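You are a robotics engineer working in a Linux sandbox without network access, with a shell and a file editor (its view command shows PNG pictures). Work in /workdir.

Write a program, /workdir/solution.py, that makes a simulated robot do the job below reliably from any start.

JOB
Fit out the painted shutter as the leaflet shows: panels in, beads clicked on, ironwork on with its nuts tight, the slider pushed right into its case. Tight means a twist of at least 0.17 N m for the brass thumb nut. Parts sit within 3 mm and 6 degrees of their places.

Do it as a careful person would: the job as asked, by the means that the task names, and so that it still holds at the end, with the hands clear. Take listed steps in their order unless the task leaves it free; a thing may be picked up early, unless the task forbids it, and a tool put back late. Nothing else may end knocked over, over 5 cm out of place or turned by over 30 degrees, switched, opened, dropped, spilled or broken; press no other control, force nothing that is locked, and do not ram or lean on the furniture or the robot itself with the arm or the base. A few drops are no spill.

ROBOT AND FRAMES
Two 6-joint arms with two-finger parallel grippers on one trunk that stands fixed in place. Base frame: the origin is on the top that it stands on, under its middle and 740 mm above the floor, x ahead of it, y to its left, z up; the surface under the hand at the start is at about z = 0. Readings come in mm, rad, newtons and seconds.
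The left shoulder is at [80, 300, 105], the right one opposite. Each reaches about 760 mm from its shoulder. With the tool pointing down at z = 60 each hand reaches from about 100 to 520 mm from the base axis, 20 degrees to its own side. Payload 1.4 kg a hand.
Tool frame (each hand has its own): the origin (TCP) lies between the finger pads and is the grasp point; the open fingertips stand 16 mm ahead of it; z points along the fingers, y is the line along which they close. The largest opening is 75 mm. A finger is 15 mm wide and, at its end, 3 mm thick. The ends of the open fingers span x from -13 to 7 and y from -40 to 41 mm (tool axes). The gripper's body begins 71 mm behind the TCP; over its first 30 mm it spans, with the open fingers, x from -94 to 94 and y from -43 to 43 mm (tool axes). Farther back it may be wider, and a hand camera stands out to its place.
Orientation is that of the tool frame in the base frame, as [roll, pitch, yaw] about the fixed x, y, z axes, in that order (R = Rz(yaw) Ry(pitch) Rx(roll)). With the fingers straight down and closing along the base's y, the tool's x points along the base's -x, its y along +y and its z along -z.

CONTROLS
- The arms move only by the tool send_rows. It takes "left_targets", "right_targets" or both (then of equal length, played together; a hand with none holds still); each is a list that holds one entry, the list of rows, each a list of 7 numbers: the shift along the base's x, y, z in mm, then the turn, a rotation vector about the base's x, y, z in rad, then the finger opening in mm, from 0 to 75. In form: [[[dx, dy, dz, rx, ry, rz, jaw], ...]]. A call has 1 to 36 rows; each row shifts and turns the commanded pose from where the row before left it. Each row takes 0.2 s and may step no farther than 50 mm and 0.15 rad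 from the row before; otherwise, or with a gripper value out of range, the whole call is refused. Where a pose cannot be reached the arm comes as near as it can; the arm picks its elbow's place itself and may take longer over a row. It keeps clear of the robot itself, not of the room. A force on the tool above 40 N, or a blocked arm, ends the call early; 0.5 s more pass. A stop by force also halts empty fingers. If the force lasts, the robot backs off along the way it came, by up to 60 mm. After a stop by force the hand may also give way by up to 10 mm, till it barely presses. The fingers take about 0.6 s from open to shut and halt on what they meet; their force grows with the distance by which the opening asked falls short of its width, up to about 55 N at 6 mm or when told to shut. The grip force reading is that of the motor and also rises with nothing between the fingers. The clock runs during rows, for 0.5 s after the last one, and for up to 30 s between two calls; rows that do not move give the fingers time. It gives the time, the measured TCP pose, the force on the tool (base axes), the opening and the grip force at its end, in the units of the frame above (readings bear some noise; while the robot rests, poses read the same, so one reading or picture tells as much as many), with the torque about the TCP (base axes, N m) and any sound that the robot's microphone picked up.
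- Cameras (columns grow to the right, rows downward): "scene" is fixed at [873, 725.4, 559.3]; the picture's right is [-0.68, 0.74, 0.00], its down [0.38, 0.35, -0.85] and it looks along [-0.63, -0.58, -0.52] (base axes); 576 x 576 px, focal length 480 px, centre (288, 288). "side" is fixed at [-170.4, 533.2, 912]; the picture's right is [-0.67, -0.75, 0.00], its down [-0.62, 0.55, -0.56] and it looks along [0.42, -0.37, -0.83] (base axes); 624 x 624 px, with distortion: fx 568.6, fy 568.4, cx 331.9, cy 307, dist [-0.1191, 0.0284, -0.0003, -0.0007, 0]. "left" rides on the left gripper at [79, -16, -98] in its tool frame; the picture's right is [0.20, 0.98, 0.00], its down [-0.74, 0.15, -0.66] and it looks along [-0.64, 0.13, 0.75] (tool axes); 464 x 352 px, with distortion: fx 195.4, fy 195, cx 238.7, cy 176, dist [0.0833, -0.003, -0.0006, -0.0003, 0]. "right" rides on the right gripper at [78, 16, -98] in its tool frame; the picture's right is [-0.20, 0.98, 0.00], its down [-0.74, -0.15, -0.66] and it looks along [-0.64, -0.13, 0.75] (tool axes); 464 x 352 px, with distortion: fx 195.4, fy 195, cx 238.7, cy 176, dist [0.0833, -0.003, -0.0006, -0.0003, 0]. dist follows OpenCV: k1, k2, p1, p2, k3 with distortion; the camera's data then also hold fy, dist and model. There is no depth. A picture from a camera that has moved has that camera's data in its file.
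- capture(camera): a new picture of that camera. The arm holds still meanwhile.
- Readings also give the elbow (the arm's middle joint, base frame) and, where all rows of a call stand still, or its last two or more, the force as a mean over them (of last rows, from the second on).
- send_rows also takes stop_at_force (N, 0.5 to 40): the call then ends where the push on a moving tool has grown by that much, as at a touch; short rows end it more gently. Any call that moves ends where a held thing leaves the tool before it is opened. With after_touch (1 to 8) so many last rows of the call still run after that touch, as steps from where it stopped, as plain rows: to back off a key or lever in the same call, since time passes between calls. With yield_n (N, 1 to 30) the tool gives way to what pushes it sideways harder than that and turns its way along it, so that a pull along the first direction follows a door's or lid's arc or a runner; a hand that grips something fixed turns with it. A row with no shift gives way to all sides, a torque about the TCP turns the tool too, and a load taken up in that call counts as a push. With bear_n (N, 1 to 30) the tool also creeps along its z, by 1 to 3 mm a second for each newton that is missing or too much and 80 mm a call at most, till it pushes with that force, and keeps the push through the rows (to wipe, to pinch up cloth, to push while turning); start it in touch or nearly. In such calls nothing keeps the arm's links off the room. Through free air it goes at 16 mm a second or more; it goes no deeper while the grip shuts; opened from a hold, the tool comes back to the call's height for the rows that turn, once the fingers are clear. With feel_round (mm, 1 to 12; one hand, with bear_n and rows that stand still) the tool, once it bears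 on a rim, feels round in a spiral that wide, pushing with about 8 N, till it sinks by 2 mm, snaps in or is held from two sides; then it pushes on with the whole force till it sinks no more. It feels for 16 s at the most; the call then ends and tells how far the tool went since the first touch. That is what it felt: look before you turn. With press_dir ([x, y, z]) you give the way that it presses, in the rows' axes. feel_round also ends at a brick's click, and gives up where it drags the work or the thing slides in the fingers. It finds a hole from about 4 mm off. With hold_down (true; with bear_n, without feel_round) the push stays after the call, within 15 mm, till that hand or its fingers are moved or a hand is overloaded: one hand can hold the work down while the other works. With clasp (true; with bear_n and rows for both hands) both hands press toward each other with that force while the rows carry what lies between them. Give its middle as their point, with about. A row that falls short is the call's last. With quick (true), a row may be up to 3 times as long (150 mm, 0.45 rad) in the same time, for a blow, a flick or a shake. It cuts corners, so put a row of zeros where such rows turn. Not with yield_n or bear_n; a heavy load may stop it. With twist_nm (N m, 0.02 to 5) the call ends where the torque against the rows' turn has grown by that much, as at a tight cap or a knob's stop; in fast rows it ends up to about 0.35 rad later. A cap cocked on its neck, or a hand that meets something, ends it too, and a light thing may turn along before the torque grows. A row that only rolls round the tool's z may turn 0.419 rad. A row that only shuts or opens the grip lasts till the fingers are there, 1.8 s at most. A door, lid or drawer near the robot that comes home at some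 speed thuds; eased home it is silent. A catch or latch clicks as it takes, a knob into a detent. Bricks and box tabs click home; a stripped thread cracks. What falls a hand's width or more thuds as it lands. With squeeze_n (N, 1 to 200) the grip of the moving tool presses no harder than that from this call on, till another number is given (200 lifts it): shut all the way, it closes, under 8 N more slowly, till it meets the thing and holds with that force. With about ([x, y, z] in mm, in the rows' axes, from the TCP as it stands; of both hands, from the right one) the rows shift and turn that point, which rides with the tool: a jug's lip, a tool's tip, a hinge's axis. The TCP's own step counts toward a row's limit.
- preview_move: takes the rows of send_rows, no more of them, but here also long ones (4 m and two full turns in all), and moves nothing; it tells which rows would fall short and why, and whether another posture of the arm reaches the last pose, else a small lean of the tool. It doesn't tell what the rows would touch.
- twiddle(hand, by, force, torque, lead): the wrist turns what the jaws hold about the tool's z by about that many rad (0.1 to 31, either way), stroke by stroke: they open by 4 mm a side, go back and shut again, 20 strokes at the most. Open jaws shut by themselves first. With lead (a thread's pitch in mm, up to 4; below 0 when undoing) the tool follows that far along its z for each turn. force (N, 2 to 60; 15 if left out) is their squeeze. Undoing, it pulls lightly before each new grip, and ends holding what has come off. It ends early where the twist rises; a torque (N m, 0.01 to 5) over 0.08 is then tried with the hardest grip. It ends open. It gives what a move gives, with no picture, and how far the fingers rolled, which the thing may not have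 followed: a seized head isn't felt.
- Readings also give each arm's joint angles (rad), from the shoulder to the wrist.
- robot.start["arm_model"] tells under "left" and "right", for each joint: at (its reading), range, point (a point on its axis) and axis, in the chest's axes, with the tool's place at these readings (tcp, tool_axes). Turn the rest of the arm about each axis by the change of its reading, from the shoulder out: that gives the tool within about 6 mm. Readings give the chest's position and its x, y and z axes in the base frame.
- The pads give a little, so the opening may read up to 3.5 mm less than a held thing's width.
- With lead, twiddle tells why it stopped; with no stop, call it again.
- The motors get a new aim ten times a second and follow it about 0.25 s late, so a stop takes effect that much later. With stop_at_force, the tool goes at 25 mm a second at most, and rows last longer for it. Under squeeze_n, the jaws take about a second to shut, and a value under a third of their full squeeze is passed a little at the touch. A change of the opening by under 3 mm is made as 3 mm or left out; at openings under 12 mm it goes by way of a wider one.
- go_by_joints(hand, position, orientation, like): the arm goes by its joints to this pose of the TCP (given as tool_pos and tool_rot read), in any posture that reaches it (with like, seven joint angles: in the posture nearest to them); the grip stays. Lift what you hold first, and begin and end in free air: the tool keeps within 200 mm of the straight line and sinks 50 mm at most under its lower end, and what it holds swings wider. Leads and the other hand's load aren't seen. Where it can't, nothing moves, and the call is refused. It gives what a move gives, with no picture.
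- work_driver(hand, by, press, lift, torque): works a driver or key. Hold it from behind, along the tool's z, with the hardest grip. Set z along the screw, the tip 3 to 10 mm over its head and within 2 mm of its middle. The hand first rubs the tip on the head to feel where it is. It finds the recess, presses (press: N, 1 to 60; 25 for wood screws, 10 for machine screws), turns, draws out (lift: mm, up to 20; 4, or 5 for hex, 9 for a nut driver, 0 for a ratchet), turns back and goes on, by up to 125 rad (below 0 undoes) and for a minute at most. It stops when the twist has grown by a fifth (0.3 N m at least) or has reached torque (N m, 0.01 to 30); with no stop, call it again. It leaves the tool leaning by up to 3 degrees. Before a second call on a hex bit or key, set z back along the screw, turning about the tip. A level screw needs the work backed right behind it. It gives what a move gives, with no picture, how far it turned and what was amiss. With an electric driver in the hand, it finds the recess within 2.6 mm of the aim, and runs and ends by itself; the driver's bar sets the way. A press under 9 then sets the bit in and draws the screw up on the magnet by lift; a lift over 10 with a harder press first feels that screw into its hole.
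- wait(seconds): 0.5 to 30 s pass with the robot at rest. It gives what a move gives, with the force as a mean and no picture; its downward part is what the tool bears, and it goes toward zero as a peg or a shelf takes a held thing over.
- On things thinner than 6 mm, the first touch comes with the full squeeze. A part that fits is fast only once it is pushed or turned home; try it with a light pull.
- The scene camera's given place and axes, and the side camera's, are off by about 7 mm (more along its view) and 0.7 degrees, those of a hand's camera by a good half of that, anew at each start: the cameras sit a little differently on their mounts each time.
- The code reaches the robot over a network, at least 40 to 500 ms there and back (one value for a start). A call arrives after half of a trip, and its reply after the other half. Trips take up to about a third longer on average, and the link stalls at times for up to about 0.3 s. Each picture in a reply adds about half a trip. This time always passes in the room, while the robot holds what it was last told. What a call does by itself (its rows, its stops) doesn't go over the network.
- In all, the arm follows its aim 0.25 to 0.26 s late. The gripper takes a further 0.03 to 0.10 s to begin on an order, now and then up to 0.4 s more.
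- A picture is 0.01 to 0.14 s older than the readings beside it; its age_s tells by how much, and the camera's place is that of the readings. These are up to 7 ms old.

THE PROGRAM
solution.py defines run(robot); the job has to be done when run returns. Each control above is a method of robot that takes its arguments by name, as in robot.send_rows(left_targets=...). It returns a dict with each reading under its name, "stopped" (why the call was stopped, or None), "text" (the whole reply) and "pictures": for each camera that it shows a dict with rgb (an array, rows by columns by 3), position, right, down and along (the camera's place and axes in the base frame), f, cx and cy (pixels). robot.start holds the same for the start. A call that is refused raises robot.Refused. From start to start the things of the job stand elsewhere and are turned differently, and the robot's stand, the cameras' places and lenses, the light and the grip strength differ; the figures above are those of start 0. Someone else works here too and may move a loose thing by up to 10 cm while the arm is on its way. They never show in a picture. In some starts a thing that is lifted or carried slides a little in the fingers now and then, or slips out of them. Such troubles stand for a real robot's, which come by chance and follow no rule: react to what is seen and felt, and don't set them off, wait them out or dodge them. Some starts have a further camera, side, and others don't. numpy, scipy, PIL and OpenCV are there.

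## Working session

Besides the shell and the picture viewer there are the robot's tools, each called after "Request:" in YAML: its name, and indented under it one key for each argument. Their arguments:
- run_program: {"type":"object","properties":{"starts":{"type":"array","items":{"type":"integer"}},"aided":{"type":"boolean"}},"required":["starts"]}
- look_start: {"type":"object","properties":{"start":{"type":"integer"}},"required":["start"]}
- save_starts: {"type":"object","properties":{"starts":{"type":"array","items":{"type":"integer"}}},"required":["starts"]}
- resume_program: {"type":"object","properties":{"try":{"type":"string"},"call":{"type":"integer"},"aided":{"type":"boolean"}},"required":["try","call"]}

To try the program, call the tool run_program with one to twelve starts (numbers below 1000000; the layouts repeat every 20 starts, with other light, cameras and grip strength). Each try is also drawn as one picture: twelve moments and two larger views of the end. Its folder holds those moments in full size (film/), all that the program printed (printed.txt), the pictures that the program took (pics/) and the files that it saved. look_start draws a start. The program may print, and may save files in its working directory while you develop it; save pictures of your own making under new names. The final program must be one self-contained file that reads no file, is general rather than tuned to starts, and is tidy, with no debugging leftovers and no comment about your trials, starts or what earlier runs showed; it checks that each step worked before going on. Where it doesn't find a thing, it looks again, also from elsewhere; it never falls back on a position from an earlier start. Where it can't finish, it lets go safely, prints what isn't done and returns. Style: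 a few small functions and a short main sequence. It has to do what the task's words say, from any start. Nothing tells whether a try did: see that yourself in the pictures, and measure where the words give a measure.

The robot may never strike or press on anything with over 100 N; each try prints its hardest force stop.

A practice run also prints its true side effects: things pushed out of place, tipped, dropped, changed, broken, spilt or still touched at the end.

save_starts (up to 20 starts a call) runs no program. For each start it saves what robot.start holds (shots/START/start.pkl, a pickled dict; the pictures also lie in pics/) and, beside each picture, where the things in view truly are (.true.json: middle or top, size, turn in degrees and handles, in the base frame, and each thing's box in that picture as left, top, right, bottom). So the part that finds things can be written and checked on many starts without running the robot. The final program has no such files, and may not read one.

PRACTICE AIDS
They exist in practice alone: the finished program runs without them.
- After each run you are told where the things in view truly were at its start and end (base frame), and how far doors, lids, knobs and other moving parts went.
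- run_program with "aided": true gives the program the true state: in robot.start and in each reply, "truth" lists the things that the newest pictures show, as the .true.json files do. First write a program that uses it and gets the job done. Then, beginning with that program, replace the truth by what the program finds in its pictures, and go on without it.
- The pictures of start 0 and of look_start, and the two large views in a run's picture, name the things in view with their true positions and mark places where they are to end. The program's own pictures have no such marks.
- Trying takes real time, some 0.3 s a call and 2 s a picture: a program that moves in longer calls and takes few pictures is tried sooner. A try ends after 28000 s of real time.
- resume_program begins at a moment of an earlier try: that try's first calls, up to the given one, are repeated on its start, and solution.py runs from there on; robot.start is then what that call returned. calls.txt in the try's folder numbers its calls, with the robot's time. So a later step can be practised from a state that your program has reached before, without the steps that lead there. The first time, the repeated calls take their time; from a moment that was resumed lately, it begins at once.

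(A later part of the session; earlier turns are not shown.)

```bash
cd /workdir && cat src/e_job.py | head -260
```

```text
# ---------------------------------------------------------------- the job

# What the left hand looks at to see its side of the bench; mirrored for the right.
SIGHTS = [(120, 440), (150, 220), (40, 60), (-90, 0), (-150, 200), (-20, 320), (-130, 460)]
LEVELS = (BOARD, TOP + 8)    # about where loose parts lie: beside the shutter or on it
# Where a part that has caught is tried next: mm along the tool's x and y, and degrees about its z.
PECKS = [(0, 0, 0), (0, 0, 0), (1.7, 0, 0), (-1.7, 0, 0), (0, 1.3, .4), (0, -1.3, -.4)]
# Degrees by which a part that is held by a round piece may turn about the tool's x and z.
WOBBLE = {"handle": (3, .3), "slider": (.7, 2.5)}
TIGHT = .23      # N m, with a margin for the wrist's friction


def track(view, arm, parts):
    """Finds the held part in the hand: near where it was taken, unless it has clearly slid."""
    tool, (roll, yaw) = view.pose @ inv(arm.mount), WOBBLE.get(arm.held.kind, (.7, .7))

    def fitted(slides, doubt, reaches):
        guesses = [Part(arm.held.kind, tool @ shift(x, 0, z) @ turn(1, a) @ arm.taken) for x, z, a in slides]
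        return [fit_part([view], guess, parts, doubt, reaches, tool @ shift(0, 0, 9)) for guess in guesses]

    def merit(part):
        moved = to_vector(inv(tool) @ part.pose @ inv(arm.taken))
        return part.score - .03 * norm(moved[:3]) - .5 * norm(moved[3:])

    fits = fitted([(0, 0, 0), (2.2, 0, 0), (-2.2, 0, 0), (0, 2.2, 0), (0, -2.2, 0)],
                  spread((1.2, .3, .6), (roll, 1.5, yaw)), (5, 3, 2, 2))
    if max(fits, key=merit).score < .5:
        fits += fitted([(0, 0, 0), (0, 6, 0), (8, 0, 0), (-8, 0, 0), (0, 2, .2), (0, 2, -.2)],
                       spread((4, .3, 3), (roll, 6, yaw)), (10, 7, 5, 3, 2, 2))
    best = max(fits, key=merit)
    arm.held.pose, arm.held.score = inv(tool) @ best.pose, best.score
    say("    track %.2f %.2f" % (fits[0].score, best.score), mm(arm.held.pose @ inv(arm.taken)))
    if best.score > max(fits[0].score + .15, .4):
        say("  SLID", mm(arm.held.pose @ inv(arm.taken)), "%.2f %.2f" % (fits[0].score, best.score))
        arm.taken = arm.held.pose


def twist(arm):
    return -np.dot(arm.read("moment"), arm.reading()[:3, 2])


def twist_withstood(arm):
    """Grips the nut and twists it harder and harder; tells whether the wrist's torque shows that it is tight."""
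    arm.play([], 0, rest=1, squeeze_n=200)
    origin, torques = arm.reading(), []
    while len(torques) < 16 and arm.read("gripper_width") > 18:
        arm.play([origin @ turn(2, .03)], rest=1, origin=origin)
        torques.append(twist(arm))
        say("%.2f" % torques[-1], end=" ")
        if len(torques) > 2 and np.mean(torques[-2:]) > TIGHT + .04:
            return True
        if len(torques) == 4 and np.mean(torques[1:]) < .09:
            break
    return len(torques) == 16 and np.mean(torques[-4:]) > TIGHT


class Job:
    def __init__(self, robot):
        self.robot, self.parts, self.sounds = robot, [], set()
        self.arms = [Arm(robot, name, self.sounds) for name in ("left", "right")]
        self.working = self.arms[1]

    def loose(self, kind):
        return [p for p in self.parts if p.kind == kind and not p.fitted]

    def fitted(self):
        return [p for p in self.parts if p.fitted]

    def others(self, part):
        return [p for p in self.parts if p is not part]

    def unlisted(self, part):
        return not any(p.kind == part.kind and p.overlaps(part) for p in self.parts) and not self.robots_foot(part)

    def robots_foot(self, part):
        """Whether what seems to be ironwork is one of the robot's dark feet."""
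        skin = carry(self.working.foot @ inv(self.working.stand) @ part.pose, part.shape.skin)
        return part.shape.materials[0] == BLACK and np.median(TRUNK.distance(skin * (1, 1, 0))) < 8

    # ------------------------------------------------------------ getting about

    def swing(self, arm, goal, jaw=None):
        """Goes to a pose by the lowest route that keeps clear of things."""
        ends, opening = (arm.reading(), arm.aim(goal)), max(arm.read("gripper_width"), jaw or 0)

        def gap(reading):
            return clearance(arm, arm.true(reading), opening, self.parts, arm.held)

        enough, ways = min(14, gap(ends[0]) - 1, gap(ends[1]) - 1), []
        for route in routes(*ends):
            ways.append((min(gap(between(A, B, t)) for A, B in zip([ends[0]] + route, route) for t in (.5, 1)), route))
            if ways[-1][0] >= enough:
                break
        stopped = arm.play(max(ways, key=lambda way: way[0])[1], jaw)
        if stopped:
            raise Trouble(stopped)
        arm.settle(goal, 4, 2)

    def park(self, arm):
        self.swing(arm, arm.stand @ spot(0, 0, 0, 35 * arm.side) @ shift(210, 0, 150) @ turn(1, -.1) @ DOWN)

    def travel(self, arm, goal, jaw=None):
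        if self.working is not arm:
            self.park(self.working)
        self.working = arm
        self.swing(arm, arm.leaned(goal), jaw)

    def rise(self, arm, height):
        arm.settle(arm.leaned(shift(0, 0, height) @ arm.tool()), 4, 3)

    # ------------------------------------------------------------ looking

    def look(self, arm):
        """Takes a picture, and refines the arm's model and the held part's pose by it."""
        view = arm.capture()
        arm.mask_hand(view)
        arm.learn(view, self.parts + ([Part(arm.held.kind, arm.tool() @ arm.held.pose)] if arm.held else []))
        if arm.held:
            track(view, arm, self.parts)
            note_held(view, arm, self.parts)
        return view

    def stations(self, arm, roll=0):
        """Tool poses from which this hand sees its side of the bench."""
        for x, y in SIGHTS:
            x, y, _ = carry(inv(arm.stand), (x, y * arm.side, 0))
            radius = np.clip(np.hypot(x, y) - 70, 165, 430)
            tilt = np.clip((np.hypot(x, y) - radius - 25) / 250, -.2, .35)
            yield arm.stand @ turn(2, np.arctan2(y, x)) @ spot(radius, 0, 175, roll) @ turn(1, -tilt) @ DOWN

    def look_around(self, point):
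        """Views of a spot from three sides, by the nearer hand."""
        arm = min(self.arms, key=lambda a: abs(norm(a.stand[:2, 3] - point[:2]) - 250))
        radial, views = np.degrees(np.arctan2(*(point - arm.stand[:3, 3])[1::-1])), []
        for roll in (70, 0, -70):
            poses = [spot(*point[:2], height, radial + share * roll) @ shift(out, 0, 0) @ turn(1, -tilt) @ DOWN
                     for share in (1, .5) for height in (105, 140)
                     for out, tilt in ((-45, .25), (-10, 0), (40, -.2), (-120, .45), (-200, .6))]
            pose = next((p for p in poses if slack(arm.angles(p)) > .05 and clearance(arm, p, 75, self.parts) > 20), None)
            if pose is not None:
                self.travel(arm, pose, 75)
                views.append(self.look(arm))
        return views or [self.look(arm)]

    def scan(self, view, kinds, level=BOARD):
        """Takes the loose parts in view into the list; of those that overlap or are too many, the better seen stay."""
        kept = self.fitted()
        middle = np.r_[view.pose[:2, 3] + 180 * view.pose[:2, 2], level]
        found = [p for kind in kinds for p in detect(view, kind, middle, 270, kept)
                 if p.whole and p.score > .5 and not self.robots_foot(p)]
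        for part in found:
            part.sure = part.score > .62 and part.pose[2, 2] > .998
            if "bead" in part.kind:
                part.pose = nearest_alike(part.kind, part.pose, spot(0, 0, 0, heading(part.pose)))
        for part in sorted(found + [p for p in self.parts if not p.fitted], key=lambda p: -p.score - p.shape.radius / 400):
            if sum(p.kind == part.kind for p in kept) < len(STEPS[part.kind]) and not any(part.overlaps(p) for p in kept):
                kept.append(part)
        self.parts = kept

    def locate(self, kind, guess):
        """Studies from several sides how a part that is not on the list lies, at or near a guessed pose."""
        fallen = Part(kind, resting(SHAPES[kind], guess, self.parts)[0])
        views, leads = self.look_around(fallen.middle()), []
        seen = [(p, view) for view in views for level in LEVELS
                for p in detect(view, kind, (*fallen.middle()[:2], level), 170, self.fitted())]
        for part, view in sorted(seen, key=lambda pair: -pair[0].score):
            if self.unlisted(part) and all(norm(part.middle() - p.middle()) > 4 for p, _ in leads):
                leads.append((part, view))
        found = [examine([view] + [v for v in views if v is not view], kind, part.pose, self.parts)
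                 for part, view in leads[:3] + [(fallen, views[0])]]
        part = max(filter(self.unlisted, found), key=lambda p: p.score, default=fallen)
        if part.score < .66:    # it may lean on something
            found = [refit(views, kind, part.pose @ rolled(kind, roll), self.parts) for roll in range(30, 360, 30)]
            found += tumbled(views, kind, fallen.middle(), self.parts)
            part = max([part, *filter(self.unlisted, found)], key=lambda p: p.score - .04 * (p is not part))
        say("  locate", "%.2f" % part.score, self.robot.n, kind, len(views), " ".join("%.2f" % p.score for p in found), mm(part.pose))
        note_part(views, part)
        if part.score > .36:
            part.pose = nearest_alike(kind, part.pose, guess) if "bead" in kind else part.pose
            part.sure = part.studied = True
            self.parts.append(part)

    def search(self, kind):
        """Looks over the whole bench, in more and more ways, till a loose part of this kind is found."""
        for roll, arm in itertools.product((65, -65, 0), sorted(self.arms, key=lambda a: a is not self.working)):
            for pose in self.stations(arm, roll):
                self.travel(arm, pose, 75)
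                view = self.look(arm)
                for level in LEVELS:
                    self.scan(view, [kind], level)
                if self.loose(kind):
                    say("  search", self.robot.n, kind, roll, "%.2f" % self.loose(kind)[0].score, mm(self.loose(kind)[0].pose))
                    return

    def survey(self):
        """Finds the shutter, calibrates each arm on it and lists the loose parts."""
        pictures = self.robot.start["pictures"]
        shutter = shutter_match([View(pictures[c]) for c in ("scene", "side") if c in pictures], (350, 0), 600, range(-12, 13, 3))
        for arm in self.arms:
            arm.stand = inv(shutter) @ arm.foot
        for arm in self.arms:
            for roll in (0, 20, -20):
                views = []
                for pose in list(self.stations(arm, roll)):
                    self.travel(arm, pose, 75)
                    views.append(arm.capture())
                if arm.calibrate(views, (2, 3, 1, 4, 5, 0, 6)):
                    break
            else:
                raise Trouble(f"the {arm.name} camera cannot make out the shutter")
            for view in views:
                self.scan(view, STEPS)

    # ------------------------------------------------------------ handling

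    def confirm(self, arm, part, grip, thorough):
        """Looks at a loose part from near, and makes sure that it still lies about as expected."""
        view, others, doubtful = self.look(arm), self.others(part), thorough and not part.studied
        seen, rivals = refit([view], part.kind, part.pose, others), []
        if doubtful or thorough and seen.score < .4:
            rivals = [examine([view], part.kind, seen.pose, others)]
            rivals += detect(view, part.kind, part.pose[:3, 3], 140, self.fitted())
        for rival in rivals:
            rival.pose = nearest_alike(part.kind, rival.pose, part.pose)
            off = to_vector(inv(part.pose) @ rival.pose)
            if rival.score > max(.55, seen.score + .2) and norm(off[:3]) < 23 and norm(off[3:]) < .2:
                seen = rival
        other_way = max([p.score for p in rivals if doubtful and p.overlaps(seen) and apart(p.pose, seen.pose) > 8], default=0)
        say("  confirm %d %.2f" % (self.robot.n, seen.score), mm(inv(part.pose) @ seen.pose), "%.2f" % other_way)
        note_part([view], seen)
        if seen.score < max(other_way, .4 if doubtful else .28) or apart(seen.pose, part.pose) > (25 if thorough else 12):
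            arm.give_up(part.pose @ grip.pose, "it lies otherwise than it seemed")
        part.pose = seen.pose

    def pick(self, arm, part, grip):
        """Looks at a part twice on the way down and grips it, anew if the hand is drawn aside by that."""
        self.travel(arm, shift(0, 0, 45) @ part.pose @ grip.pose @ shift(0, 0, -10), 75)
        part.sure = False
        self.confirm(arm, part, grip, True)
        part.studied = False
        arm.move(arm.leaned(shift(0, 0, 12) @ part.pose @ grip.pose @ shift(0, 0, -10)), jaw=grip.opening, rest=1)
        self.confirm(arm, part, grip, False)
        goal = part.pose @ grip.pose
        arm.settle(goal @ shift(0, 0, -17), 1.2, 3)
        for last in (False, True):
            arm.settle(goal, 1.2, 5, stop_at_force=20)
            before = arm.tool()
            say("  at grip", mm(inv(goal) @ before), end="")
            if apart(before, goal) > 6:
                arm.give_up(goal, "the hand does not get to it")
            held = abs(arm.grip(0) - grip.width + .5) < 3.2
            say(" width", arm.read("gripper_width"), mm(inv(goal) @ arm.tool()))
            if held and (last or norm((inv(before) @ arm.tool())[[0, 2], 3]) < 1.1):
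                break
            arm.grip(grip.opening)
            if not held:
                arm.give_up(goal, "the grip failed")
        self.parts.remove(part)
        part.pose = arm.taken = from_vector(to_vector(inv(arm.tool()) @ goal) * (1, 0, 1, 0, 1, 0)) @ inv(grip.pose)
        arm.held, arm.grasp = part, grip
```

```bash
cd /workdir && cat src/e_job.py | tail -n +261; cat src/f_run.py src/dev.py exp/e8.py
```

```text
    def drag(self, arm, part, grip):
        """Draws a part that cannot be gripped out into the open, with the shut fingertips on its top."""
        skin, tool = carry(part.pose, part.shape.skin), part.pose @ grip.pose

        def hemmed_in(way):
            return sum((ground(skin + t * way, self.others(part)) - skin[:, 2].min()).clip(0).mean() for t in (.5, 1, 1.5))

        ways = [25 * spot(0, 0, 0, degrees)[:3, 0] for degrees in range(0, 360, 30)]
        way = min(ways, key=lambda w: hemmed_in(w) - abs(w @ tool[:3, 1]) / 100 + w @ unit(tool[:3, 3]) / 500)
        part.sure = False
        arm.shunned.clear()
        self.travel(arm, tool @ shift(0, 0, -50), 0)
        self.look(arm)
        arm.settle(tool @ shift(0, 0, -25), 1, 3)
        arm.move(tool, stop_at_force=8)
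        say("  drag", self.robot.n, way, mm(inv(tool) @ arm.tool()), brief(arm))
        arm.play([arm.aim(shift(*t * way) @ arm.tool()) for t in np.linspace(0, 1, 10)], bear_n=6)
        self.rise(arm, 30)

    def release(self, arm):
        """Opens the fingers and draws them clear."""
        part, arm.held = arm.held, None
        part.pose = arm.tool() @ part.pose
        self.parts.append(part)
        sideways = arm.tool()[2, 2] > -.4
        arm.grip(arm.grasp.opening + 12 * sideways)
        arm.settle(arm.leaned(arm.tool() @ shift(0, 0, -45 if sideways else -20)), 4, 2)
        self.rise(arm, 30)
        arm.grip(75)
        return part

    def set_down(self, arm, pose, within=9):
        """Lifts the held part, carries it to a free spot and lets it go there."""
        self.rise(arm, 30)
        self.travel(arm, shift(0, 0, 25) @ pose @ inv(arm.held.pose))
        self.look(arm)
        goal = pose @ inv(arm.held.pose)
        arm.settle(shift(0, 0, 7) @ goal, 2, 3)
        arm.move(shift(0, 0, -3) @ goal, stop_at_force=10)
        say("  set down", self.robot.n, mm(inv(pose) @ arm.tool() @ arm.held.pose), brief(arm))
        if apart(arm.tool(), goal) > within:
            arm.give_up(goal, "it cannot be set down there")
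        part = self.release(arm)
        part.sure = pose[2, 2] > .999 and part.score > .4
        floor = carry(pose, part.shape.corners)[:, 2].min() - part.shape.corners[:, 2].min()
        lying = laid(part.kind, stance(part.kind, pose))
        part.pose = spot(*part.middle()[:2], floor, heading(part.pose)) @ shift(*-part.shape.middle[:2], 0) @ lying

    def insert(self, arm, place, peck):
        """Lines the held part up with its place and pushes it in, feeling for the way where it catches."""
        kind = arm.held.kind
        out, first, last = ENTRIES[kind]

        def tool_at(distance):
            return shift(*distance * out) @ place @ inv(arm.held.pose) @ spot(*peck[:2], 0, peck[2])

        def left():
            say("  in?", self.robot.n, mm(inv(place) @ arm.tool() @ arm.held.pose), brief(arm))
            return way_to_go(kind, arm.tool() @ arm.held.pose, place) - last

        if not entered(kind, arm.tool() @ arm.held.pose, place):
            for distance, within in ((first + 12, 2), (first + 5, .8), (first + 2, .7)):
                self.look(arm)
                if arm.held.score < .25:
                    raise Trouble("it has turned in the fingers")
                arm.settle(arm.leaned(tool_at(distance)), within, 4)
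            say("  hover", self.robot.n, mm(inv(place) @ arm.tool() @ arm.held.pose))
            self.sounds.clear()
            arm.move(tool_at(first - 2), stop_at_force=12)
        elif left() < 2.9:
            return True
        for feel in (0,) if kind == "handle" else (0, 3):
            if feel:
                arm.press(-out, 12, feel_round=feel)
                if abs(left()) < 3:
                    return True
            arm.move(tool_at(last - 3), stop_at_force=14)
            arm.press(-out, 10)
            if abs(left()) < 3:
                return True
        return False

    def drive_home(self, arm):
        """Clicks a bead on or pushes the slider to its stop, and then eases the push."""
        def clicked():
            return any("snap" in sound for sound in self.sounds)

        kind = arm.held.kind
        for newtons in [18] if kind == "slider" else (18, 26, 30) if "bead" in kind else []:
            if kind == "slider" or not clicked():
                arm.press(-ENTRIES[kind][0], newtons)
                say("  pressed", newtons, (arm.tool() @ arm.held.pose)[:3, 3], brief(arm))
        arm.press(-ENTRIES[kind][0], 1)
        return "bead" not in kind or clicked()

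    def tighten(self, arm, place):
        """Runs the nut down, stroke by stroke, till it withstands a measured twist."""
        run = [arm.aim(tool) for tool in stroke(arm, place, self.parts)]
        if not run:
            return False

        def nearest():
            return int(np.argmin([apart(arm.reading(), reading) for reading in run]))

        nut, arm.held, tight, empty = arm.held, None, False, 0
        say("  stroke", len(run), nearest(), end=" ")
        for k in range(750 // len(run)):
            ahead = [arm.reading()] + run[nearest()::3]
            stopped = arm.play(ahead, 0, squeeze_n=45, twist_nm=.1, quick=True)
            empty = 0 if arm.read("gripper_width") > 18 else empty + 1
            down, origin = stopped or empty or twist(arm) > .15, arm.reading() if stopped else ahead[-1]
            if down:
                say("\n  stop", k, "%.2f" % twist(arm), mm(inv(run[nearest()]) @ arm.reading()), brief(arm)[:90], end=" ")
            arm.play([origin] + run[nearest()::-3] + run[:1], 36, origin=origin, quick=True)
            if down:
                arm.settle(arm.true(run[0]), 1, 3)
                tight = twist_withstood(arm)
            if tight or empty == 3:
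                break
        say("strokes", k, tight, self.sounds)
        after_tight(self, arm)
        arm.play([], 36, rest=1, squeeze_n=200)
        arm.held = nut
        return tight

    def sits(self, part, place, views):
        part.pose = place
        fit_part(views, part, self.others(part), spread((1.2, 1.2, .4), (.4, .4, 1.2)))
        say("  result %d %.2f %.2f" % (self.robot.n, part.score, inside_score(views, part)), mm(inv(place) @ part.pose))
        note_part(views, part)
        return part.score * inside_score(views, part) > .33 and apart(part.pose, place) < 3

    def put(self, arm, place):
        """Puts the held part in its place, makes it fast there and checks how it sits."""
        kind = arm.held.kind
        out, first, _ = ENTRIES[kind]
        if not entered(kind, arm.tool() @ arm.held.pose, place):
            self.rise(arm, 30)
            self.travel(arm, shift(*(first + 20) * out + 20 * (UP - out * out[2])) @ place @ inv(arm.held.pose))
        for peck in PECKS[:3] if "bead" in kind else PECKS:
            if self.insert(arm, place, peck) and self.drive_home(arm):
                fast = kind != "nut" or self.tighten(arm, place)
                part = self.release(arm)
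                part.fitted = fast and (self.sits(part, place, [self.look(arm)])
                                        or self.sits(part, place, self.look_around(place[:3, 3])))
                if not part.fitted:
                    raise Trouble("it does not sit fast in its place")
                return
            arm.settle(shift(*(first + 8) * out) @ place @ inv(arm.held.pose), 3, 2)
        goal = place @ inv(arm.held.pose)
        if "bead" in kind:    # then its groove is taken to face up
            arm.held.pose = arm.taken = arm.taken @ rolled(kind, 180)
        arm.give_up(goal, "it does not go in")

    def free_hand(self):
        """After a mishap: sets down what the hand still holds, or finds what it has lost."""
        arm = self.working
        if arm.held:
            kind, back = arm.held.kind, inv(arm.held.pose)
            roll = stance(kind, DOWN @ arm.held.pose)
            poses = [s @ laid(kind, roll) for s in free_spots(self.arms, kind, roll, self.parts)]
            spots = [(norm((p @ back - arm.tool())[:2, 3]) / 100 + float(reach_cost(arm, p @ back)), (p,)) for p in poses]
            _, choice = cheapest(spots, lambda pose: room_cost(arm, pose @ back, arm.grasp, self.parts))
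            if choice:
                self.set_down(arm, *choice, 30)
            else:
                arm.move(shift(0, 0, -150) @ arm.tool(), stop_at_force=10)
                self.release(arm)
        else:
            self.rise(arm, 30)
        if arm.lost:
            self.locate(*arm.lost)
            arm.lost = None

    def next_part(self, kind, place):
        """The loose part of this kind that is nearest to a place, once it is known how it lies."""
        for _ in range(6):
            if not self.loose(kind):
                self.search(kind)
            part = min(self.loose(kind), key=lambda p: norm((p.pose - place)[:2, 3]), default=None)
            if part is None:
                break
            if part.sure:
                return part
            self.parts.remove(part)
            self.locate(kind, part.pose)

    def fit(self, kind, place):
        """Brings a part of this kind to its place, by way of other spots where one grip won't do."""
        mishap = None
        self.sounds.clear()
        for _ in range(24):
            try:
                if mishap:
                    self.free_hand()
                mishap, part = None, self.next_part(kind, place)
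                if part is None:
                    break
                cost, move = plan(self.arms, part, place, self.parts)
                if move is None:
                    part.sure = False
                    raise Trouble("it is out of reach")
                arm, grip, pose = move
                say(kind, self.robot.n, arm.name, "tilt %.0f" % np.degrees(np.arccos(-(part.pose @ grip.pose)[2, 2].clip(-1, 1))), "cost %.1f" % cost, mm(part.pose), "->", mm(pose))
                failures = sum(norm((part.pose @ grip.pose - bad)[:3, 3]) < 35 for bad in arm.shunned)
                if failures > 2 and not entered(kind, part.pose, place):
                    self.drag(arm, part, grip)
                    continue
                self.pick(arm, part, grip)
                if norm((pose - place)[:3, 3]) < 1:
                    return self.put(arm, pose)
                self.set_down(arm, pose)
            except Trouble as trouble:
                mishap = trouble
                say("  TROUBLE", self.robot.n, trouble, brief(self.working))
        raise Trouble(mishap or "it was not found")



    def withdraw(self):
        """Sets down whatever is still held and takes the hand out of the way."""
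        for _ in range(3):
            try:
                self.working.lost = None
                self.free_hand()
                return self.park(self.working)
            except Trouble as trouble:
                print(f"The {self.working.name} hand is not clear yet: {trouble}.")


def run(robot):
    job, steps = Job(robot), [(kind, place) for kind, places in STEPS.items() for place in places]
    try:
        job.survey()
        while steps:
            job.fit(*steps[0])
            steps.pop(0)
        print("The shutter is fitted out.")
    except Trouble as trouble:
        print(f"Stopped before a {steps[0][0]} was fitted: {trouble}.")
        print("Not done:", ", ".join(kind for kind, _ in steps))
    finally:
        job.withdraw()


# ======== DEV
import pickle, time, re, os, traceback
np.set_printoptions(precision=1,suppress=True,linewidth=200)
FILES={}
def out(name,mode='wb'):
    if name not in FILES: FILES[name]=open(name,mode)
    return FILES[name]
def keep(name,item): pickle.dump(item,out(name));out(name).flush()
def say(*a,end='\n'): print(*a,end=end,file=out('say.txt','w'),flush=True)
class Overtime(BaseException): pass
WALL=7000
def mm(T): return '('+' '.join('%.1f'%v for v in to_vector(T)*(1,1,1,57.3,57.3,57.3))+')'
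def brief(arm):
    t=[l for l in arm.reply['text'].split('\n') if not re.match(r'(left|right)[_ ](tool|force|moment|grip|joint|elbow|mean)|chest|time_s|truth',l)]
    t=re.sub(r'; the commanded pose[^/]*| \((left|right) hand\)|the (left|right) tool |stopped in ','',' / '.join(t)).replace('the force on the tool changed by as much as was asked','FORCE')
    return 'F%s w%.1f %s'%(np.array(arm.read('force')),arm.read('gripper_width'),t[:200])
def light(r): return {**r,'pictures':{c:None for c in r.get('pictures',{})}}
class Rec:
    def __init__(s,robot):
        s.r=robot; s.Refused=robot.Refused; s.start=robot.start; s.truth=robot.start.get('truth'); s.n=0; s.t0=time.time(); s.waited=s.sim=s.previews=0
        keep('log.stream',('start',{},light(robot.start)))
    def __getattr__(s,n):
        if n.startswith('__'): raise AttributeError(n)
        def f(**k):
            t=time.time()
            if t-s.t0>WALL: raise Overtime
            r=getattr(s.r,n)(**k)
            if n=='preview_move': s.previews+=1;return r
            r['wall']=time.time()-t; r['cpu']=time.process_time(); s.waited+=r['wall']; s.sim=r.get('time_s',s.sim)
            keep('log.stream',(n,k,light(r))); s.truth=r.get('truth',s.truth); s.n+=1
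            return r
        return f
def snap(job):
    d=dict(parts=[(p.kind,p.pose,p.score,p.fitted) for p in job.parts],working=job.working and job.working.name,
      arms=[{k:v for k,v in vars(a).items() if k not in('robot','held','grasp','sounds','previewed')} for a in job.arms])
    for a in d['arms']: a['reply']={k:v for k,v in a['reply'].items() if k!='pictures'}
    return pickle.loads(pickle.dumps(d))
def restore(job,d):
    job.parts=[]
    for k,pose,sc,f in d['parts']:
        p=Part(k,pose,sc);p.fitted=f;p.sure=True;job.parts.append(p)
    for a,v in zip(job.arms,d['arms']):
        vars(a).update(v)
        if a.name==d['working']:job.working=a
SNAPS={};LOOKS=[]
_learn=Arm.learn
def learn(arm,view,parts,**k):
    a=_learn(arm,view,parts,**k);view.look=dict(n=view.n,arm=arm.name,pose=view.pose.copy(),mount=arm.mount,gains=arm.gains,width=view.width,agreement=a,held=False,
        part=None,parts=[(q.kind,q.pose.copy(),q.fitted) for q in parts]);LOOKS.append(view.look)
    return a
Arm.learn=learn
def note_held(view,arm,parts):
    view.look.update(held=True,part=(arm.held.kind,arm.held.pose.copy(),arm.held.score),before=arm.taken.copy(),parts=[(q.kind,q.pose.copy(),q.fitted) for q in parts])
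def note_part(views,p):
    for v in views:v.look.update(part=(p.kind,p.pose.copy(),p.score),parts=[q for q in v.look['parts'] if q[2] or q[0]!=p.kind or norm((q[1]-p.pose)[:3,3])>25])
def after_tight(job,arm):pass
TABLE={0: [873.0, 725.0, 559.0], 1: [1027.0, 992.0, 647.0], 2: [854.0, 797.0, 456.0], 3: [-318.0, 815.0, 563.0], 4: [-587.0, 935.0, 531.0], 5: [3.0, 67.0, 1156.0], 6: [961.0, 1674.0, 510.0], 7: [210.0, 1009.0, 592.0], 8: [-634.0, 1102.0, 386.0], 9: [-28.0, 1021.0, 346.0], 10: [-471.0, 1146.0, 544.0], 11: [-560.0, 1190.0, 486.0], 12: [-376.0, 1110.0, 614.0], 13: [933.0, 1055.0, 650.0], 14: [-586.0, 1020.0, 522.0], 15: [-360.0, 915.0, 499.0], 16: [7.0, -493.0, 1036.0], 17: [-269.0, 966.0, 570.0], 18: [217.0, 1426.0, 553.0], 19: [17.0, -571.0, 898.0]}
def which(R): return min(TABLE,key=lambda s:norm(np.subtract(R.start["pictures"]["scene"]["position"],TABLE[s])))
_capture=Arm.capture
def capture(arm):
    v=_capture(arm);v.n=getattr(arm.robot,'n',0);return v
Arm.capture=capture
def run(robot):
    R=Rec(robot);t=time.process_time()
    try: main(R)
    except Overtime: say('OVERTIME');print('OVERTIME')
    except Exception: say(traceback.format_exc());print('CRASH')
    finally:
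        import resource
        say('calls',R.n,'previews',R.previews,'cpu %.0f'%(time.process_time()-t),'waited %.0f'%R.waited,'wall %.0f'%(time.time()-R.t0),'sim',R.sim,'MB',resource.getrusage(0).ru_maxrss//1024)
        pickle.dump(SNAPS,open('snaps.pkl','wb'));pickle.dump(LOOKS,open('looks.pkl','wb'))
def whole(job,R,skip=True,before=lambda kind,k:None):
    for kind,places in STEPS.items():
        for k,place in enumerate(places):
            SNAPS[R.n]=snap(job);before(kind,k)
            try: job.fit(kind,place)
            except Trouble as t:
                say('FAILED',kind,k,t);print('FAILED',kind,k,t)
                if not skip:return
                try: job.free_hand()
                except Trouble as t: say('free',t)
    job.park(job.working);say('END')
def begin(R):
    job=Job(R);job.survey()
    say('start',which(R),'missing',[k for k in STEPS if sum(p.kind==k for p in job.parts)<len(STEPS[k])],' '.join('%s%.2f'%(p.kind[:2],p.score) for p in job.parts))
    return job
def main(R): whole(begin(R),R,False)
```

```bash
cd /workdir && cat src/b_vision.py
```

```text
# ---------------------------------------------------------------- pictures


def tint(rgb):
    """Colours in the terms of COLOURS."""
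    v = np.log(np.maximum(rgb, 0) + 8)
    return np.stack([.45 * v.mean(-1), v[..., 0] - v[..., 1], v[..., 2] - v[..., 1]], -1)


class View:
    """A picture with its lens, its camera's pose and a mask of the pixels that show the room."""

    def __init__(self, picture):
        self.rgb = picture["rgb"].astype(np.float32)
        self.focal = np.array([picture["f"], picture.get("fy", picture["f"])])
        self.centre = np.array([picture["cx"], picture["cy"]]) - .5
        self.lens = np.array(picture.get("dist", np.zeros(5)))
        self.pose = shift(*picture["position"])
        axes = np.array([picture["right"], picture["down"], picture["along"]]).T
        self.pose[:3, :3] = Rotation.from_matrix(axes).as_matrix()
        self.free = np.zeros(self.rgb.shape[:2], bool)
        self.free[2:-2, 2:-2] = True

    def pixels(self, points):
        """Where points, given in the camera's axes, are seen."""
        x, y = (np.clip(points[..., i] / np.maximum(points[..., 2], 1), -2, 2) for i in (0, 1))
        r, k = x * x + y * y, self.lens
        scale = 1 + r * (k[0] + k[1] * r)
        return self.centre + self.focal * np.stack([x * scale + 2 * k[2] * x * y + k[3] * (r + 2 * x * x),
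                                                    y * scale + 2 * k[3] * x * y + k[2] * (r + 2 * y * y)], -1)

    def normals(self, points, tangents):
        """Normals of edges in the picture, and the pixels that these edges move per mm along each axis."""
        normal = unit(self.pixels(points + .1 * unit(tangents)) - self.pixels(points))[:, ::-1] * (1, -1)
        moves = [((self.pixels(points + d) - self.pixels(points - d)) * normal).sum(1) for d in np.eye(3) / 2]
        return normal, np.stack(moves, 1)

    def shows(self, pixels):
        i = np.rint(pixels).astype(int)
        return self.free[i[..., 1].clip(0, self.free.shape[0] - 1), i[..., 0].clip(0, self.free.shape[1] - 1)]

    def without(self, parts, material):
        """A copy that does not show what these parts have of a material."""
        view, known = copy.copy(self), np.zeros(self.free.shape, np.uint8)
        for part in parts:
            for corners, m in part.shape.solids:
                points = carry(inv(self.pose) @ part.pose, corners)
                if m == material and points[:, 2].min() > 20:
                    cv2.fillConvexPoly(known, cv2.convexHull(np.rint(self.pixels(points)).astype(np.int32)), 1)
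        view.free = self.free & (cv2.dilate(known, np.ones((3, 3))) == 0)
        return view

    def colours(self, pixels):
        u = pixels.astype(np.float32)
        return cv2.remap(self.rgb, u[..., 0], u[..., 1], cv2.INTER_CUBIC, borderMode=cv2.BORDER_REPLICATE)


def cast(scene, rays):
    """First hits of rays from the camera in a scene of (shape, pose in the camera's axes)."""
    depth, material, normal = np.full(len(rays), 1e9), np.full(len(rays), ANY), np.zeros_like(rays)
    for shape, pose in scene:
        some = np.flatnonzero(norm(np.cross(unit(rays), pose[:3, 3]), axis=1) < shape.radius)
        if len(some):
            t, m, n = shape.hit(inv(pose)[:3, 3], rays[some] @ pose[:3, :3])
            nearer = t < depth[some]
            some = some[nearer]
            depth[some], material[some], normal[some] = t[nearer], m[nearer], n[nearer] @ pose[:3, :3].T
    return depth, material, normal


def edge_points(shape, eye, focal):
    """Points with tangents, about 3 pixels apart, on the edges and hole rims that face the eye."""
    front = (shape.planes[:, :3] @ eye + shape.planes[:, 3] > 0)[shape.faces]
    sharp = shape.planes[shape.faces, :3].prod(1).sum(1) < .6
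    a, b = shape.ends[(front[:, 0] != front[:, 1]) | (front[:, 0] & sharp)].transpose(1, 0, 2)
    sight = (a + b) / 2 - eye
    counts = np.ceil(norm(np.cross(b - a, unit(sight)), axis=1) * focal / norm(sight, axis=1) / 3)
    counts = counts.astype(int).clip(1, 150)
    edge = np.repeat(np.arange(len(counts)), counts)
    t = (np.arange(len(edge)) - (np.cumsum(counts) - counts)[edge] + .5) / counts[edge]
    points, tangents = [a[edge] + (b - a)[edge] * t[:, None]], [(b - a)[edge]]
    for x, y, radius in shape.holes:
        sight = eye - (x, y, 0)
        if focal * (2 * radius * sight[2] - PLATE * norm(sight[:2])) / (sight @ sight) < 3.5:
            continue
        angle = np.arctan2(eye[1] - y, eye[0] - x) + np.radians(range(-75, 76, 25))
        out = np.c_[np.cos(angle), np.sin(angle), 0 * angle]
        points.append(radius * out + (x, y, PLATE))
        tangents.append(np.cross(out, (0, 0, 1)))
    return np.vstack(points), np.vstack(tangents), np.arange(sum(map(len, points))) >= len(edge)


def outline(view, shape, pose, scene, creases):
    """Visible points of a shape's edges, in the camera's axes.

    Each comes with its normal, its moves, the materials on both sides and its flank: 0 or 1 at the ends, else 2.
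    """
    points, tangents, rim = edge_points(shape, inv(pose)[:3, 3], view.focal[0])
    flank = np.where(rim | (abs(tangents[:, 0]) > abs(tangents[:, 1])), 2, points[:, 0] > 0)
    points, tangents = carry(pose, points), tangents @ pose[:3, :3].T
    keep = view.shows(view.pixels(points)) & (points[:, 2] > 20) & (norm(points, axis=1) < 680)
    points, tangents, rim, flank = points[keep], tangents[keep], rim[keep], flank[keep]
    normal, moves = view.normals(points, tangents)
    aside = .5 * moves / np.maximum((moves ** 2).sum(1, keepdims=True), 1e-9)
    (t0, m0, n0), (t1, m1, n1) = cast(scene, points - aside), cast(scene, points + aside)
    hidden_by = (1 - np.maximum(t0, t1)) * norm(points, axis=1)
    keep = (hidden_by < 2.5) & (rim | (m0 != m1) | (abs(t0 - t1) > .04) | creases & ((n0 * n1).sum(1) < .6))
    sides = np.where(rim[:, None], ANY, np.c_[m0, m1])
    return points[keep], normal[keep], moves[keep], sides[keep], flank[keep]


def find_edges(view, pixels, normal, sides, reach):
    """Offset along each normal to the edge that best parts the expected materials, and its merit."""
    if not len(pixels):
        return np.zeros(0), np.zeros(0)
    steps = np.arange(-reach - 2.5, reach + 2.6, .5)
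    line, along = pixels[:, None] + steps[:, None] * normal[:, None], normal[:, None, ::-1] * (1, -1)
    rgb = sum(view.colours(line + k * along) for k in (-1, 0, 1)) / 3
    slope = norm(rgb[:, 2:] - rgb[:, :-2], axis=-1)
    slope = (slope[:, :-2] + 2 * slope[:, 1:-1] + slope[:, 2:]) / 4
    before, here, after = slope[:, 2:-4], slope[:, 3:-3], slope[:, 4:-2]
    colour, steps = tint(rgb), steps[5:-5]
    change, due = colour[:, 9:-1] - colour[:, 1:-9], (COLOURS[sides[:, 1]] - COLOURS[sides[:, 0]])[:, None]
    size, vague = norm(change, axis=-1), np.isin(sides, (ANY, STEEL))
    merit = (unit(change) * unit(due)).sum(-1) * (.6 * ramp(size, 0, .12) + .4 * ramp(size, 0, .4))
    for k, seen in enumerate((colour[:, 1:-9], colour[:, 9:-1])):
        off = norm((seen - COLOURS[sides[:, k], None])[..., 1:], axis=-1)
        merit *= np.exp(-(off / np.where(sides[:, k, None] == BRASS, 1.4, .7)) ** 2)
    plain = np.where((sides == BRASS).sum(1, keepdims=True) == 1, .22, .4) * ramp(size, 0, .15)
    merit = np.where(vague.any(1)[:, None], .7 * ramp(size, 0, .25), np.maximum(merit, plain))
    merit = np.where((sides == (ANY, BLACK)).all(1)[:, None], ramp(change[..., 0], 0, -.25), merit)
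    merit *= (here >= before) & (here > after) & view.shows(line[:, 5:-5])
    merit *= ramp(here, 1, 5)
    best = np.arange(len(pixels)), (merit * np.exp(-.4 * (steps / reach) ** 2)).argmax(1)
    fine = .25 * (before - after)[best] / np.minimum((before - 2 * here + after)[best], -1e-6)
    return steps[best[1]] + fine.clip(-.5, .5), np.where(merit[best] > .2, merit[best], 0)


def edge_terms(view, shape, pose, scene, reach, creases=False):
    """Normal equations for a small move of a shape in the camera's axes; per flank, points that fit and all points."""
    points, normal, moves, sides, flank = outline(view, shape, pose, scene, creases)
    offset, merit = find_edges(view, view.pixels(points), normal, sides, reach)
    jacobian = np.c_[moves, np.cross(points, moves)]
    weight = merit / (1 + (offset / max(reach / 3, .7)) ** 2) * np.where((sides == BENCH).any(1), .3, 1)
    agreement = ramp(merit, 0, .45) * np.exp(-(offset / 1.5) ** 2)
    telling = np.where((sides[:, 0] != sides[:, 1]) | (sides[:, 0] == ANY), 1, .25)
    tally = np.array([np.bincount(flank, agreement * telling, 3), np.bincount(flank, telling, 3)])
    return jacobian.T @ (jacobian * weight[:, None]), jacobian.T @ (weight * offset), tally


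def adjoint(T):
    """Turns a small move in T's own axes into one in the axes that T is given in."""
    R = T[:3, :3]
    return np.block([[R, np.cross(T[:3, 3], R.T).T], [np.zeros((3, 3)), R]])


def scene_of(view, parts):
    back = inv(view.pose)
    return [(SHUTTER, back)] + [(p.shape, back @ p.pose) for p in parts]


def fit_camera(view, expected, doubt, parts, reaches):
    """Refines a camera's pose by the edges of the shutter and of the fitted parts.

    Returns its new covariance and the share of the shutter's edges that fit.
    """
    prior, known = inv(doubt), [0] + [i + 1 for i, p in enumerate(parts) if p.fitted]
    for reach in reaches:
        scene = scene_of(view, parts)
        hs, bs, tallies = zip(*(edge_terms(view, *scene[i], scene, reach) for i in known))
        doubt = inv(prior + sum(hs))
        view.pose = view.pose @ from_vector(-doubt @ (sum(bs) + prior @ to_vector(inv(expected) @ view.pose)))
    return doubt, tallies[0][0].sum() / (tallies[0][1].sum() + 20)


def fit_part(views, part, others, doubt, reaches=(8, 5, 3, 2, 2), about=None):
    """Refines a part's pose by its edges and scores it. Its doubt is about its own origin, or about another pose."""
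    first = part.pose
    axes = adjoint(inv(shift(*first[:3, 3]) if about is None else about) @ first)
    prior = axes.T @ np.diag(doubt ** -2.) @ axes
    for reach in reaches:
        H, g, tally = prior.copy(), -prior @ to_vector(inv(first) @ part.pose), 0
        for view in views:
            scene = scene_of(view, others + [part])
            h, b, counts = edge_terms(view, *scene[-1], scene, reach, True)
            link = adjoint(scene[-1][1])
            H, g, tally = H + link.T @ h @ link, g + link.T @ b, tally + counts
        part.pose = part.pose @ from_vector(np.linalg.solve(H, g))
    good, count = tally
    part.score = good.sum() / (count.sum() + 3) * ((good + .5) / (count + .5))[:2].min() ** .5
    part.whole = count[:2].min() > 1.5
    return part


# ---------------------------------------------------------------- finding things


def likeness(colour, material):
    """From 0 to 1: how much each colour looks like the material."""
    light, red, blue = np.moveaxis(colour, -1, 0)
    if material == TEAL:
        return ramp(red, 0, -.2)
    if material == RED:
        return ramp(red, .25, .4) * ramp(blue, -.55, -.45)
    if material == ORANGE:
        return ramp(red, .3, .45) * ramp(blue, -.25, -.4)
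    if material == BRASS:
        return ramp(blue, -.5, -.75) * ramp(red, .62, .5)
    if material == STEEL:    # it mirrors the room, so it is known only by standing out
        around = cv2.medianBlur((colour * 60 + 80).clip(0, 255).astype(np.uint8), 21)
        return ramp(norm(colour - (around - 79.5) / 60, axis=-1), .06, .2)
    return ramp(blue, -.22, -.13) * ramp(abs(red - .05), .25, .15) * ramp(light, 2.2, 2.05)


def shaded(colour, material):
    """From 0 to 1: whether each colour may be the material in deep shade."""
    return (material == BLACK) * ramp(colour[..., 0], 1.65, 1.5)


def top_view(view, middle, half, z, cell):
    """Colours of a square of the level z from above, where they are seen, and the square's corner."""
    corner = np.subtract(middle, half)
    xs, ys = (corner[i] + np.arange(0, 2 * half, cell) for i in (0, 1))
    grid = np.stack([*np.meshgrid(xs, ys), np.full((len(ys), len(xs)), z)], -1)
    pixels = view.pixels(carry(inv(view.pose), grid))
    return tint(view.colours(pixels)), view.shows(pixels), corner


def white_balance(views):
    """Gains for red, green and blue that give the board its known colour."""
    points = box(range(-140, 221, 20), np.r_[-440:-239:20, 240:441:20], [BOARD])
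    pixels = [view.pixels(carry(inv(view.pose), points)) for view in views]
    seen = np.vstack([view.colours(u[None])[0][view.shows(u)] for view, u in zip(views, pixels)])
    return (BOARD_RGB / np.median(seen, 0)).astype(np.float32)


def stencil(solids, degrees, cell, rim):
    """+1 inside the plans of solids turned by an angle, -1 in a band around them, each summing to one."""
    half = int((norm(np.vstack(solids)[:, :2], axis=1).max() + rim) / cell + 2)
    x = np.arange(-half, half + 1) * cell
    hulls = [ConvexHull(carry(spot(0, 0, 0, degrees), corners)[:, :2]).equations for corners in solids]
    gap = np.min([np.max([a * x + b * x[:, None] + c for a, b, c in hull], 0) for hull in hulls], 0)
    inside, band = gap < .5, (gap > rim / 3) & (gap < rim)
    return (inside / inside.sum() - band / band.sum()).astype(np.float32)


def best_matches(layers, angles, cell, rim, least, most):
    """Peaks (score, x, y, degrees) of the match between top views and their solids, best first."""
    scores = np.array([np.min([cv2.filter2D(image.astype(np.float32), -1, stencil(solids, a, cell, rim),
                                            borderType=cv2.BORDER_CONSTANT) for image, solids in layers], 0)
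                       for a in angles])
    best = cv2.GaussianBlur(scores.max(0), (0, 0), 1)
    peaks = np.argwhere((best > least) & (best >= cv2.dilate(best, np.ones((13, 13)))))
    return sorted(((best[r, c], c * cell, r * cell, angles[scores[:, r, c].argmax()]) for r, c in peaks))[::-1][:most]


def shutter_match(views, middle, half, angles):
    """The pose of the red frame that best explains the views."""
    image = 0
    for view in views:
        colour, seen, corner = top_view(view, middle, half, TOP, 3)
        red = likeness(colour, RED)
        image = image + seen * (red - (1 - red) * ramp(colour[..., 2], -.2, -.3) * ramp(colour[..., 0], 1.9, 2.1))
    found = best_matches([(image, [corners for corners, _ in SHUTTER.solids[:5]])], angles, 3, 24, 0, 1)
    _, x, y, degrees = found[0] if found else (0, half, half, 0)
    return spot(corner[0] + x, corner[1] + y, 0, degrees)


def ground(points, parts=()):
    """Heights of what lies uppermost at some points."""
    eye = np.r_[points[:, :2].mean(0), 5000]
    scene = [(SHUTTER, shift(*-eye))] + [(p.shape, shift(*-eye) @ p.pose) for p in parts]
    return (1 - cast(scene, points * (1, 1, 0) - eye)[0].clip(max=1)) * eye[2]


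def resting(shape, pose, parts):
    """The poses in which a shape may rest about there: level, and aslant where it lies across an edge."""
    middle, skin = carry(pose, shape.middle), carry(pose, shape.skin)
    under = ground(skin, parts)
    poses = [shift(0, 0, np.sort(under)[len(under) // 2] - skin[:, 2].min() + shape.corners[:, 2].min()) @ pose]
    if np.ptp(under) > 2:
        lift, a, b = linprog([1, 0, 0], -np.c_[np.ones(len(skin)), (skin - middle)[:, :2]], skin[:, 2] - under,
                             bounds=[(None, None), (-.5, .5), (-.5, .5)]).x
        poses.append(shift(*middle) @ from_vector([0, 0, lift, *np.arctan([b, -a]), 0]) @ shift(*-middle) @ pose)
    return poses


def on_sight_line(view, seen, kind, degrees, roll, parts):
    """Resting poses of a part, so turned and rolled, whose middle the camera sees where it sees a point."""
    shape, sight, poses = SHAPES[kind], view.pose[:3, 3] - seen, []
    for level in (BOARD, 0, 25, 45):
        pose = spot(0, 0, level, degrees) @ laid(kind, roll)
        middle = carry(pose, shape.middle)
        pose = shift(*seen + sight * (middle - seen)[2] / sight[2] - middle) @ pose
        for guess in resting(shape, pose, parts):
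            higher = carry(guess, shape.middle)[2] - middle[2]
            guess = shift(*sight[:2] * higher / sight[2], 0) @ guess
            if abs(higher) < 11 and all(apart(guess, other) > 2 for other in poses):
                poses.append(guess)
    return poses


def inside_score(views, part):
    """From 0 to 1: whether the part's body has its colour and enough of it is in view."""
    mix, score = np.random.default_rng(0), 1.
    for material in set(part.shape.materials) - {STEEL, ANY}:
        points = np.vstack([mix.dirichlet(np.full(len(corners), 1.5 / len(corners)), 60) @ corners
                            for corners, m in part.shape.solids if m == material])
        pixels = [view.pixels(carry(inv(view.pose) @ part.pose, points)) for view in views]
        seen = np.array([view.shows(u) for view, u in zip(views, pixels)])
        colour = np.array([tint(view.colours(u[None])[0]) for view, u in zip(views, pixels)])
        like = np.maximum(likeness(colour, material), shaded(colour, material))
        score *= ramp(seen.mean(1).max(), .1, .4) * ramp((like * seen).sum() / (seen.sum() + 1), .1, .6)
    return score


def refit(views, kind, pose, others):
    """A part that lies about there, fitted and scored. Only several views can tell its height and its slant."""
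    part = Part(kind, pose)
    doubt = spread((8, 8, .4), (.3, .3, 8)) if part.level() else spread((8, 8, 2), (5, 5, 8))
    fit_part(views, part, others, doubt, (5, 3, 3, 2, 2) if kind == "nut" else (8, 5, 3, 2, 2))
    if len(views) > 1:
        fit_part(views, part, others, spread(2, 3), (5, 3, 2, 2))
    part.score *= inside_score(views, part)
    return part


def examine(views, kind, pose, others):
    """The part that best fits the views, of those that lie about there in any of the ways that look much alike."""
    ways = {"hinge": [(degrees, 0) for degrees in (0, 90, 180, 270)], "case": [(0, 0), (180, 0)],
            "long bead": [(0, 0), (0, 90)], "short bead": [(0, 0), (0, 90)],
            "nut": [(0, 0), (0, 180)] + list(itertools.product(range(0, 360, 20), (62, 90)))}
    found, seen = [Part(kind, pose)], carry(pose, SHAPES[kind].middle)
    far = norm(views[0].pose[:3, 3] - seen) > 290
    for degrees, roll in ways.get(kind, [(0, stance(kind, pose))]):
        found += [refit(views, kind, guess, others)
                  for guess in on_sight_line(views[0], seen, kind, heading(pose) + degrees, roll, others)]
        if kind == "nut" and len(views) == 1 and (far or not .2 < max(p.score for p in found) < .68):
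            break
    return max(found, key=lambda p: p.score * (1 if p.pose[2, 2] > .998 else .93))


def coverage(views, shape, point, others):
    """A function that tells, for poses of a shape near a point, how much of its colour they cover in the views."""
    chance, corner = np.random.default_rng(0), np.r_[point[:2] - 140, -10]
    cells = np.moveaxis(np.indices((70, 70, 28)), 0, -1) * 4. + corner
    columns, votes = cells.reshape(-1, 28, 3), []
    buried = (ground(columns[:, 0], others).reshape(70, 70, 1) - cells[..., 2]).clip(-8, 8)
    for view in views:
        there = carry(inv(view.pose), columns)
        pixels, scene = view.pixels(there), scene_of(view, others)
        seen = view.shows(pixels) & np.stack([cast(scene, there[:, k])[0] > .98 for k in range(28)], 1)
        colour, material = tint(view.colours(pixels)), shape.materials[0]
        like = np.maximum(2 * ramp(likeness(colour, material), 0, .5), 1.2 * shaded(colour, material))
        votes.append((seen * (like - 1)).reshape(buried.shape))
    body = np.vstack([chance.dirichlet(np.full(len(c), 1.5 / len(c)), 3000) @ c for c, _ in shape.solids])
    areas = [len(np.unique(np.delete(body, axis, 1) // 3, axis=0)) for axis in range(3)]
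    body = chance.choice(body[np.unique(body // 5, axis=0, return_index=True)[1]], 100)

    def covered(poses):
        points = np.moveaxis(poses[:, :3, :3] @ body.T + poses[:, :3, 3:] - corner[:, None], 1, 0) / 4
        total = -sum(areas) * map_coordinates(buried, points, order=1, cval=8).clip(0).mean(1)
        for view, vote in zip(views, votes):
            sight = unit(view.pose[:3, 3] - poses[:, :3, 3])[:, None] @ poses[:, :3, :3]
            total += abs(sight[:, 0]) @ areas * map_coordinates(vote, points, order=1).mean(1)
        return total

    return covered


def tumbled(views, kind, point, others):
    """The part, at any slant near a point, that best explains the views; found by many random climbs."""
    shape, chance = SHAPES[kind], np.random.default_rng(0)
    views = [view.without(others, shape.materials[0]) for view in views]
    covered = coverage(views, shape, point, others)
    state = np.c_[chance.uniform(-100, 100, (600, 3)) * (1, 1, .25) + (*point[:2], 30), chance.normal(0, (1, 1, 2), (600, 3))]
    poses, scores = np.tile(np.eye(4), (600, 1, 1)), np.full(600, -np.inf)
    for k, step in enumerate(np.geomspace(1.5, .1, 120)):
        tried, moved = state + step * chance.normal(0, spread(12, 20), state.shape), poses.copy()
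        moved[:, :3, :3] = Rotation.from_rotvec(tried[:, 3:]).as_matrix()
        moved[:, :3, 3] = tried[:, :3] - moved[:, :3, :3] @ shape.middle
        score = covered(moved)
        better = score > scores
        state[better], poses[better], scores[better] = tried[better], moved[better], score[better]
        if k == 20:    # all go on from the best spots, each in its own turn
            state[:, :3], scores[:] = chance.choice(state[np.argsort(-scores)[:20], :3], 600), -np.inf
    leads = []
    for pose in poses[np.argsort(-scores)[:300]]:
        if len(leads) < 16 and all(apart(nearest_alike(kind, pose, lead), lead) > 16 for lead in leads):
            leads.append(pose)
    leads += [leads[0] @ shift(*shape.middle) @ spot(0, 0, 0, degrees) @ shift(*-shape.middle) @ rolled(kind, roll)
              for degrees in range(0, 360, 90) for roll in (0, 180)]

    def fitted(pose):
        part = refit(views, kind, fit_part(views, Part(kind, pose), others, spread(5, 10), (8, 6, 4)).pose, others)
        part.score *= ramp(covered(part.pose[None])[0] / max(scores.max(), 1), .3, .85)
        return part

    best = max(map(fitted, leads), key=lambda p: p.score)
    return [best] + [fitted(best.pose @ from_vector(d)) for d in chance.normal(0, spread(3, 5), (10, 6))]


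def plan_layers(view, kind, roll, middle, half, fitted):
    """For each material of a part: how much the view from above looks like it, and the part's low solids of it."""
    layers = []
    for material in set(SHAPES[kind].materials) - {ANY}:
        solids = [carry(laid(kind, roll), corners) for corners, m in SHAPES[kind].solids if m == material]
        height = solids[0][:, 2].mean()
        colour, seen, _ = top_view(view.without(fitted, material), middle[:2], half, middle[2] + height + 1, 2)
        layers.append((likeness(colour, material) * seen, [c for c in solids if c[:, 2].mean() < height + 12]))
    return layers


def detect(view, kind, middle, half, fitted):
    """Loose parts of one kind that the view shows on or near a level square, best first."""
    found = []
    for roll in (0, *ROLLS[kind]) if kind in ("handle", "slider") else [0]:
        layers = plan_layers(view, kind, roll, middle, half, fitted)
        angles = range(0, 1 if kind == "nut" else 180 if kind in TWO_WAY and not roll else 360, 6)
        if min(image.sum() for image, _ in layers) > 20:
            poses = [spot(*np.add(middle, (x - half, y - half, 0)), degrees) @ laid(kind, roll)
                     for _, x, y, degrees in best_matches(layers, angles, 2, 12, .25, 3 if roll else 6)]
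            found += [examine([view], kind, pose, fitted) for pose in poses if pose[0, 3] < 300]
    return sorted((p for p in found if p.pose[0, 3] < 260), key=lambda p: -p.score)
```

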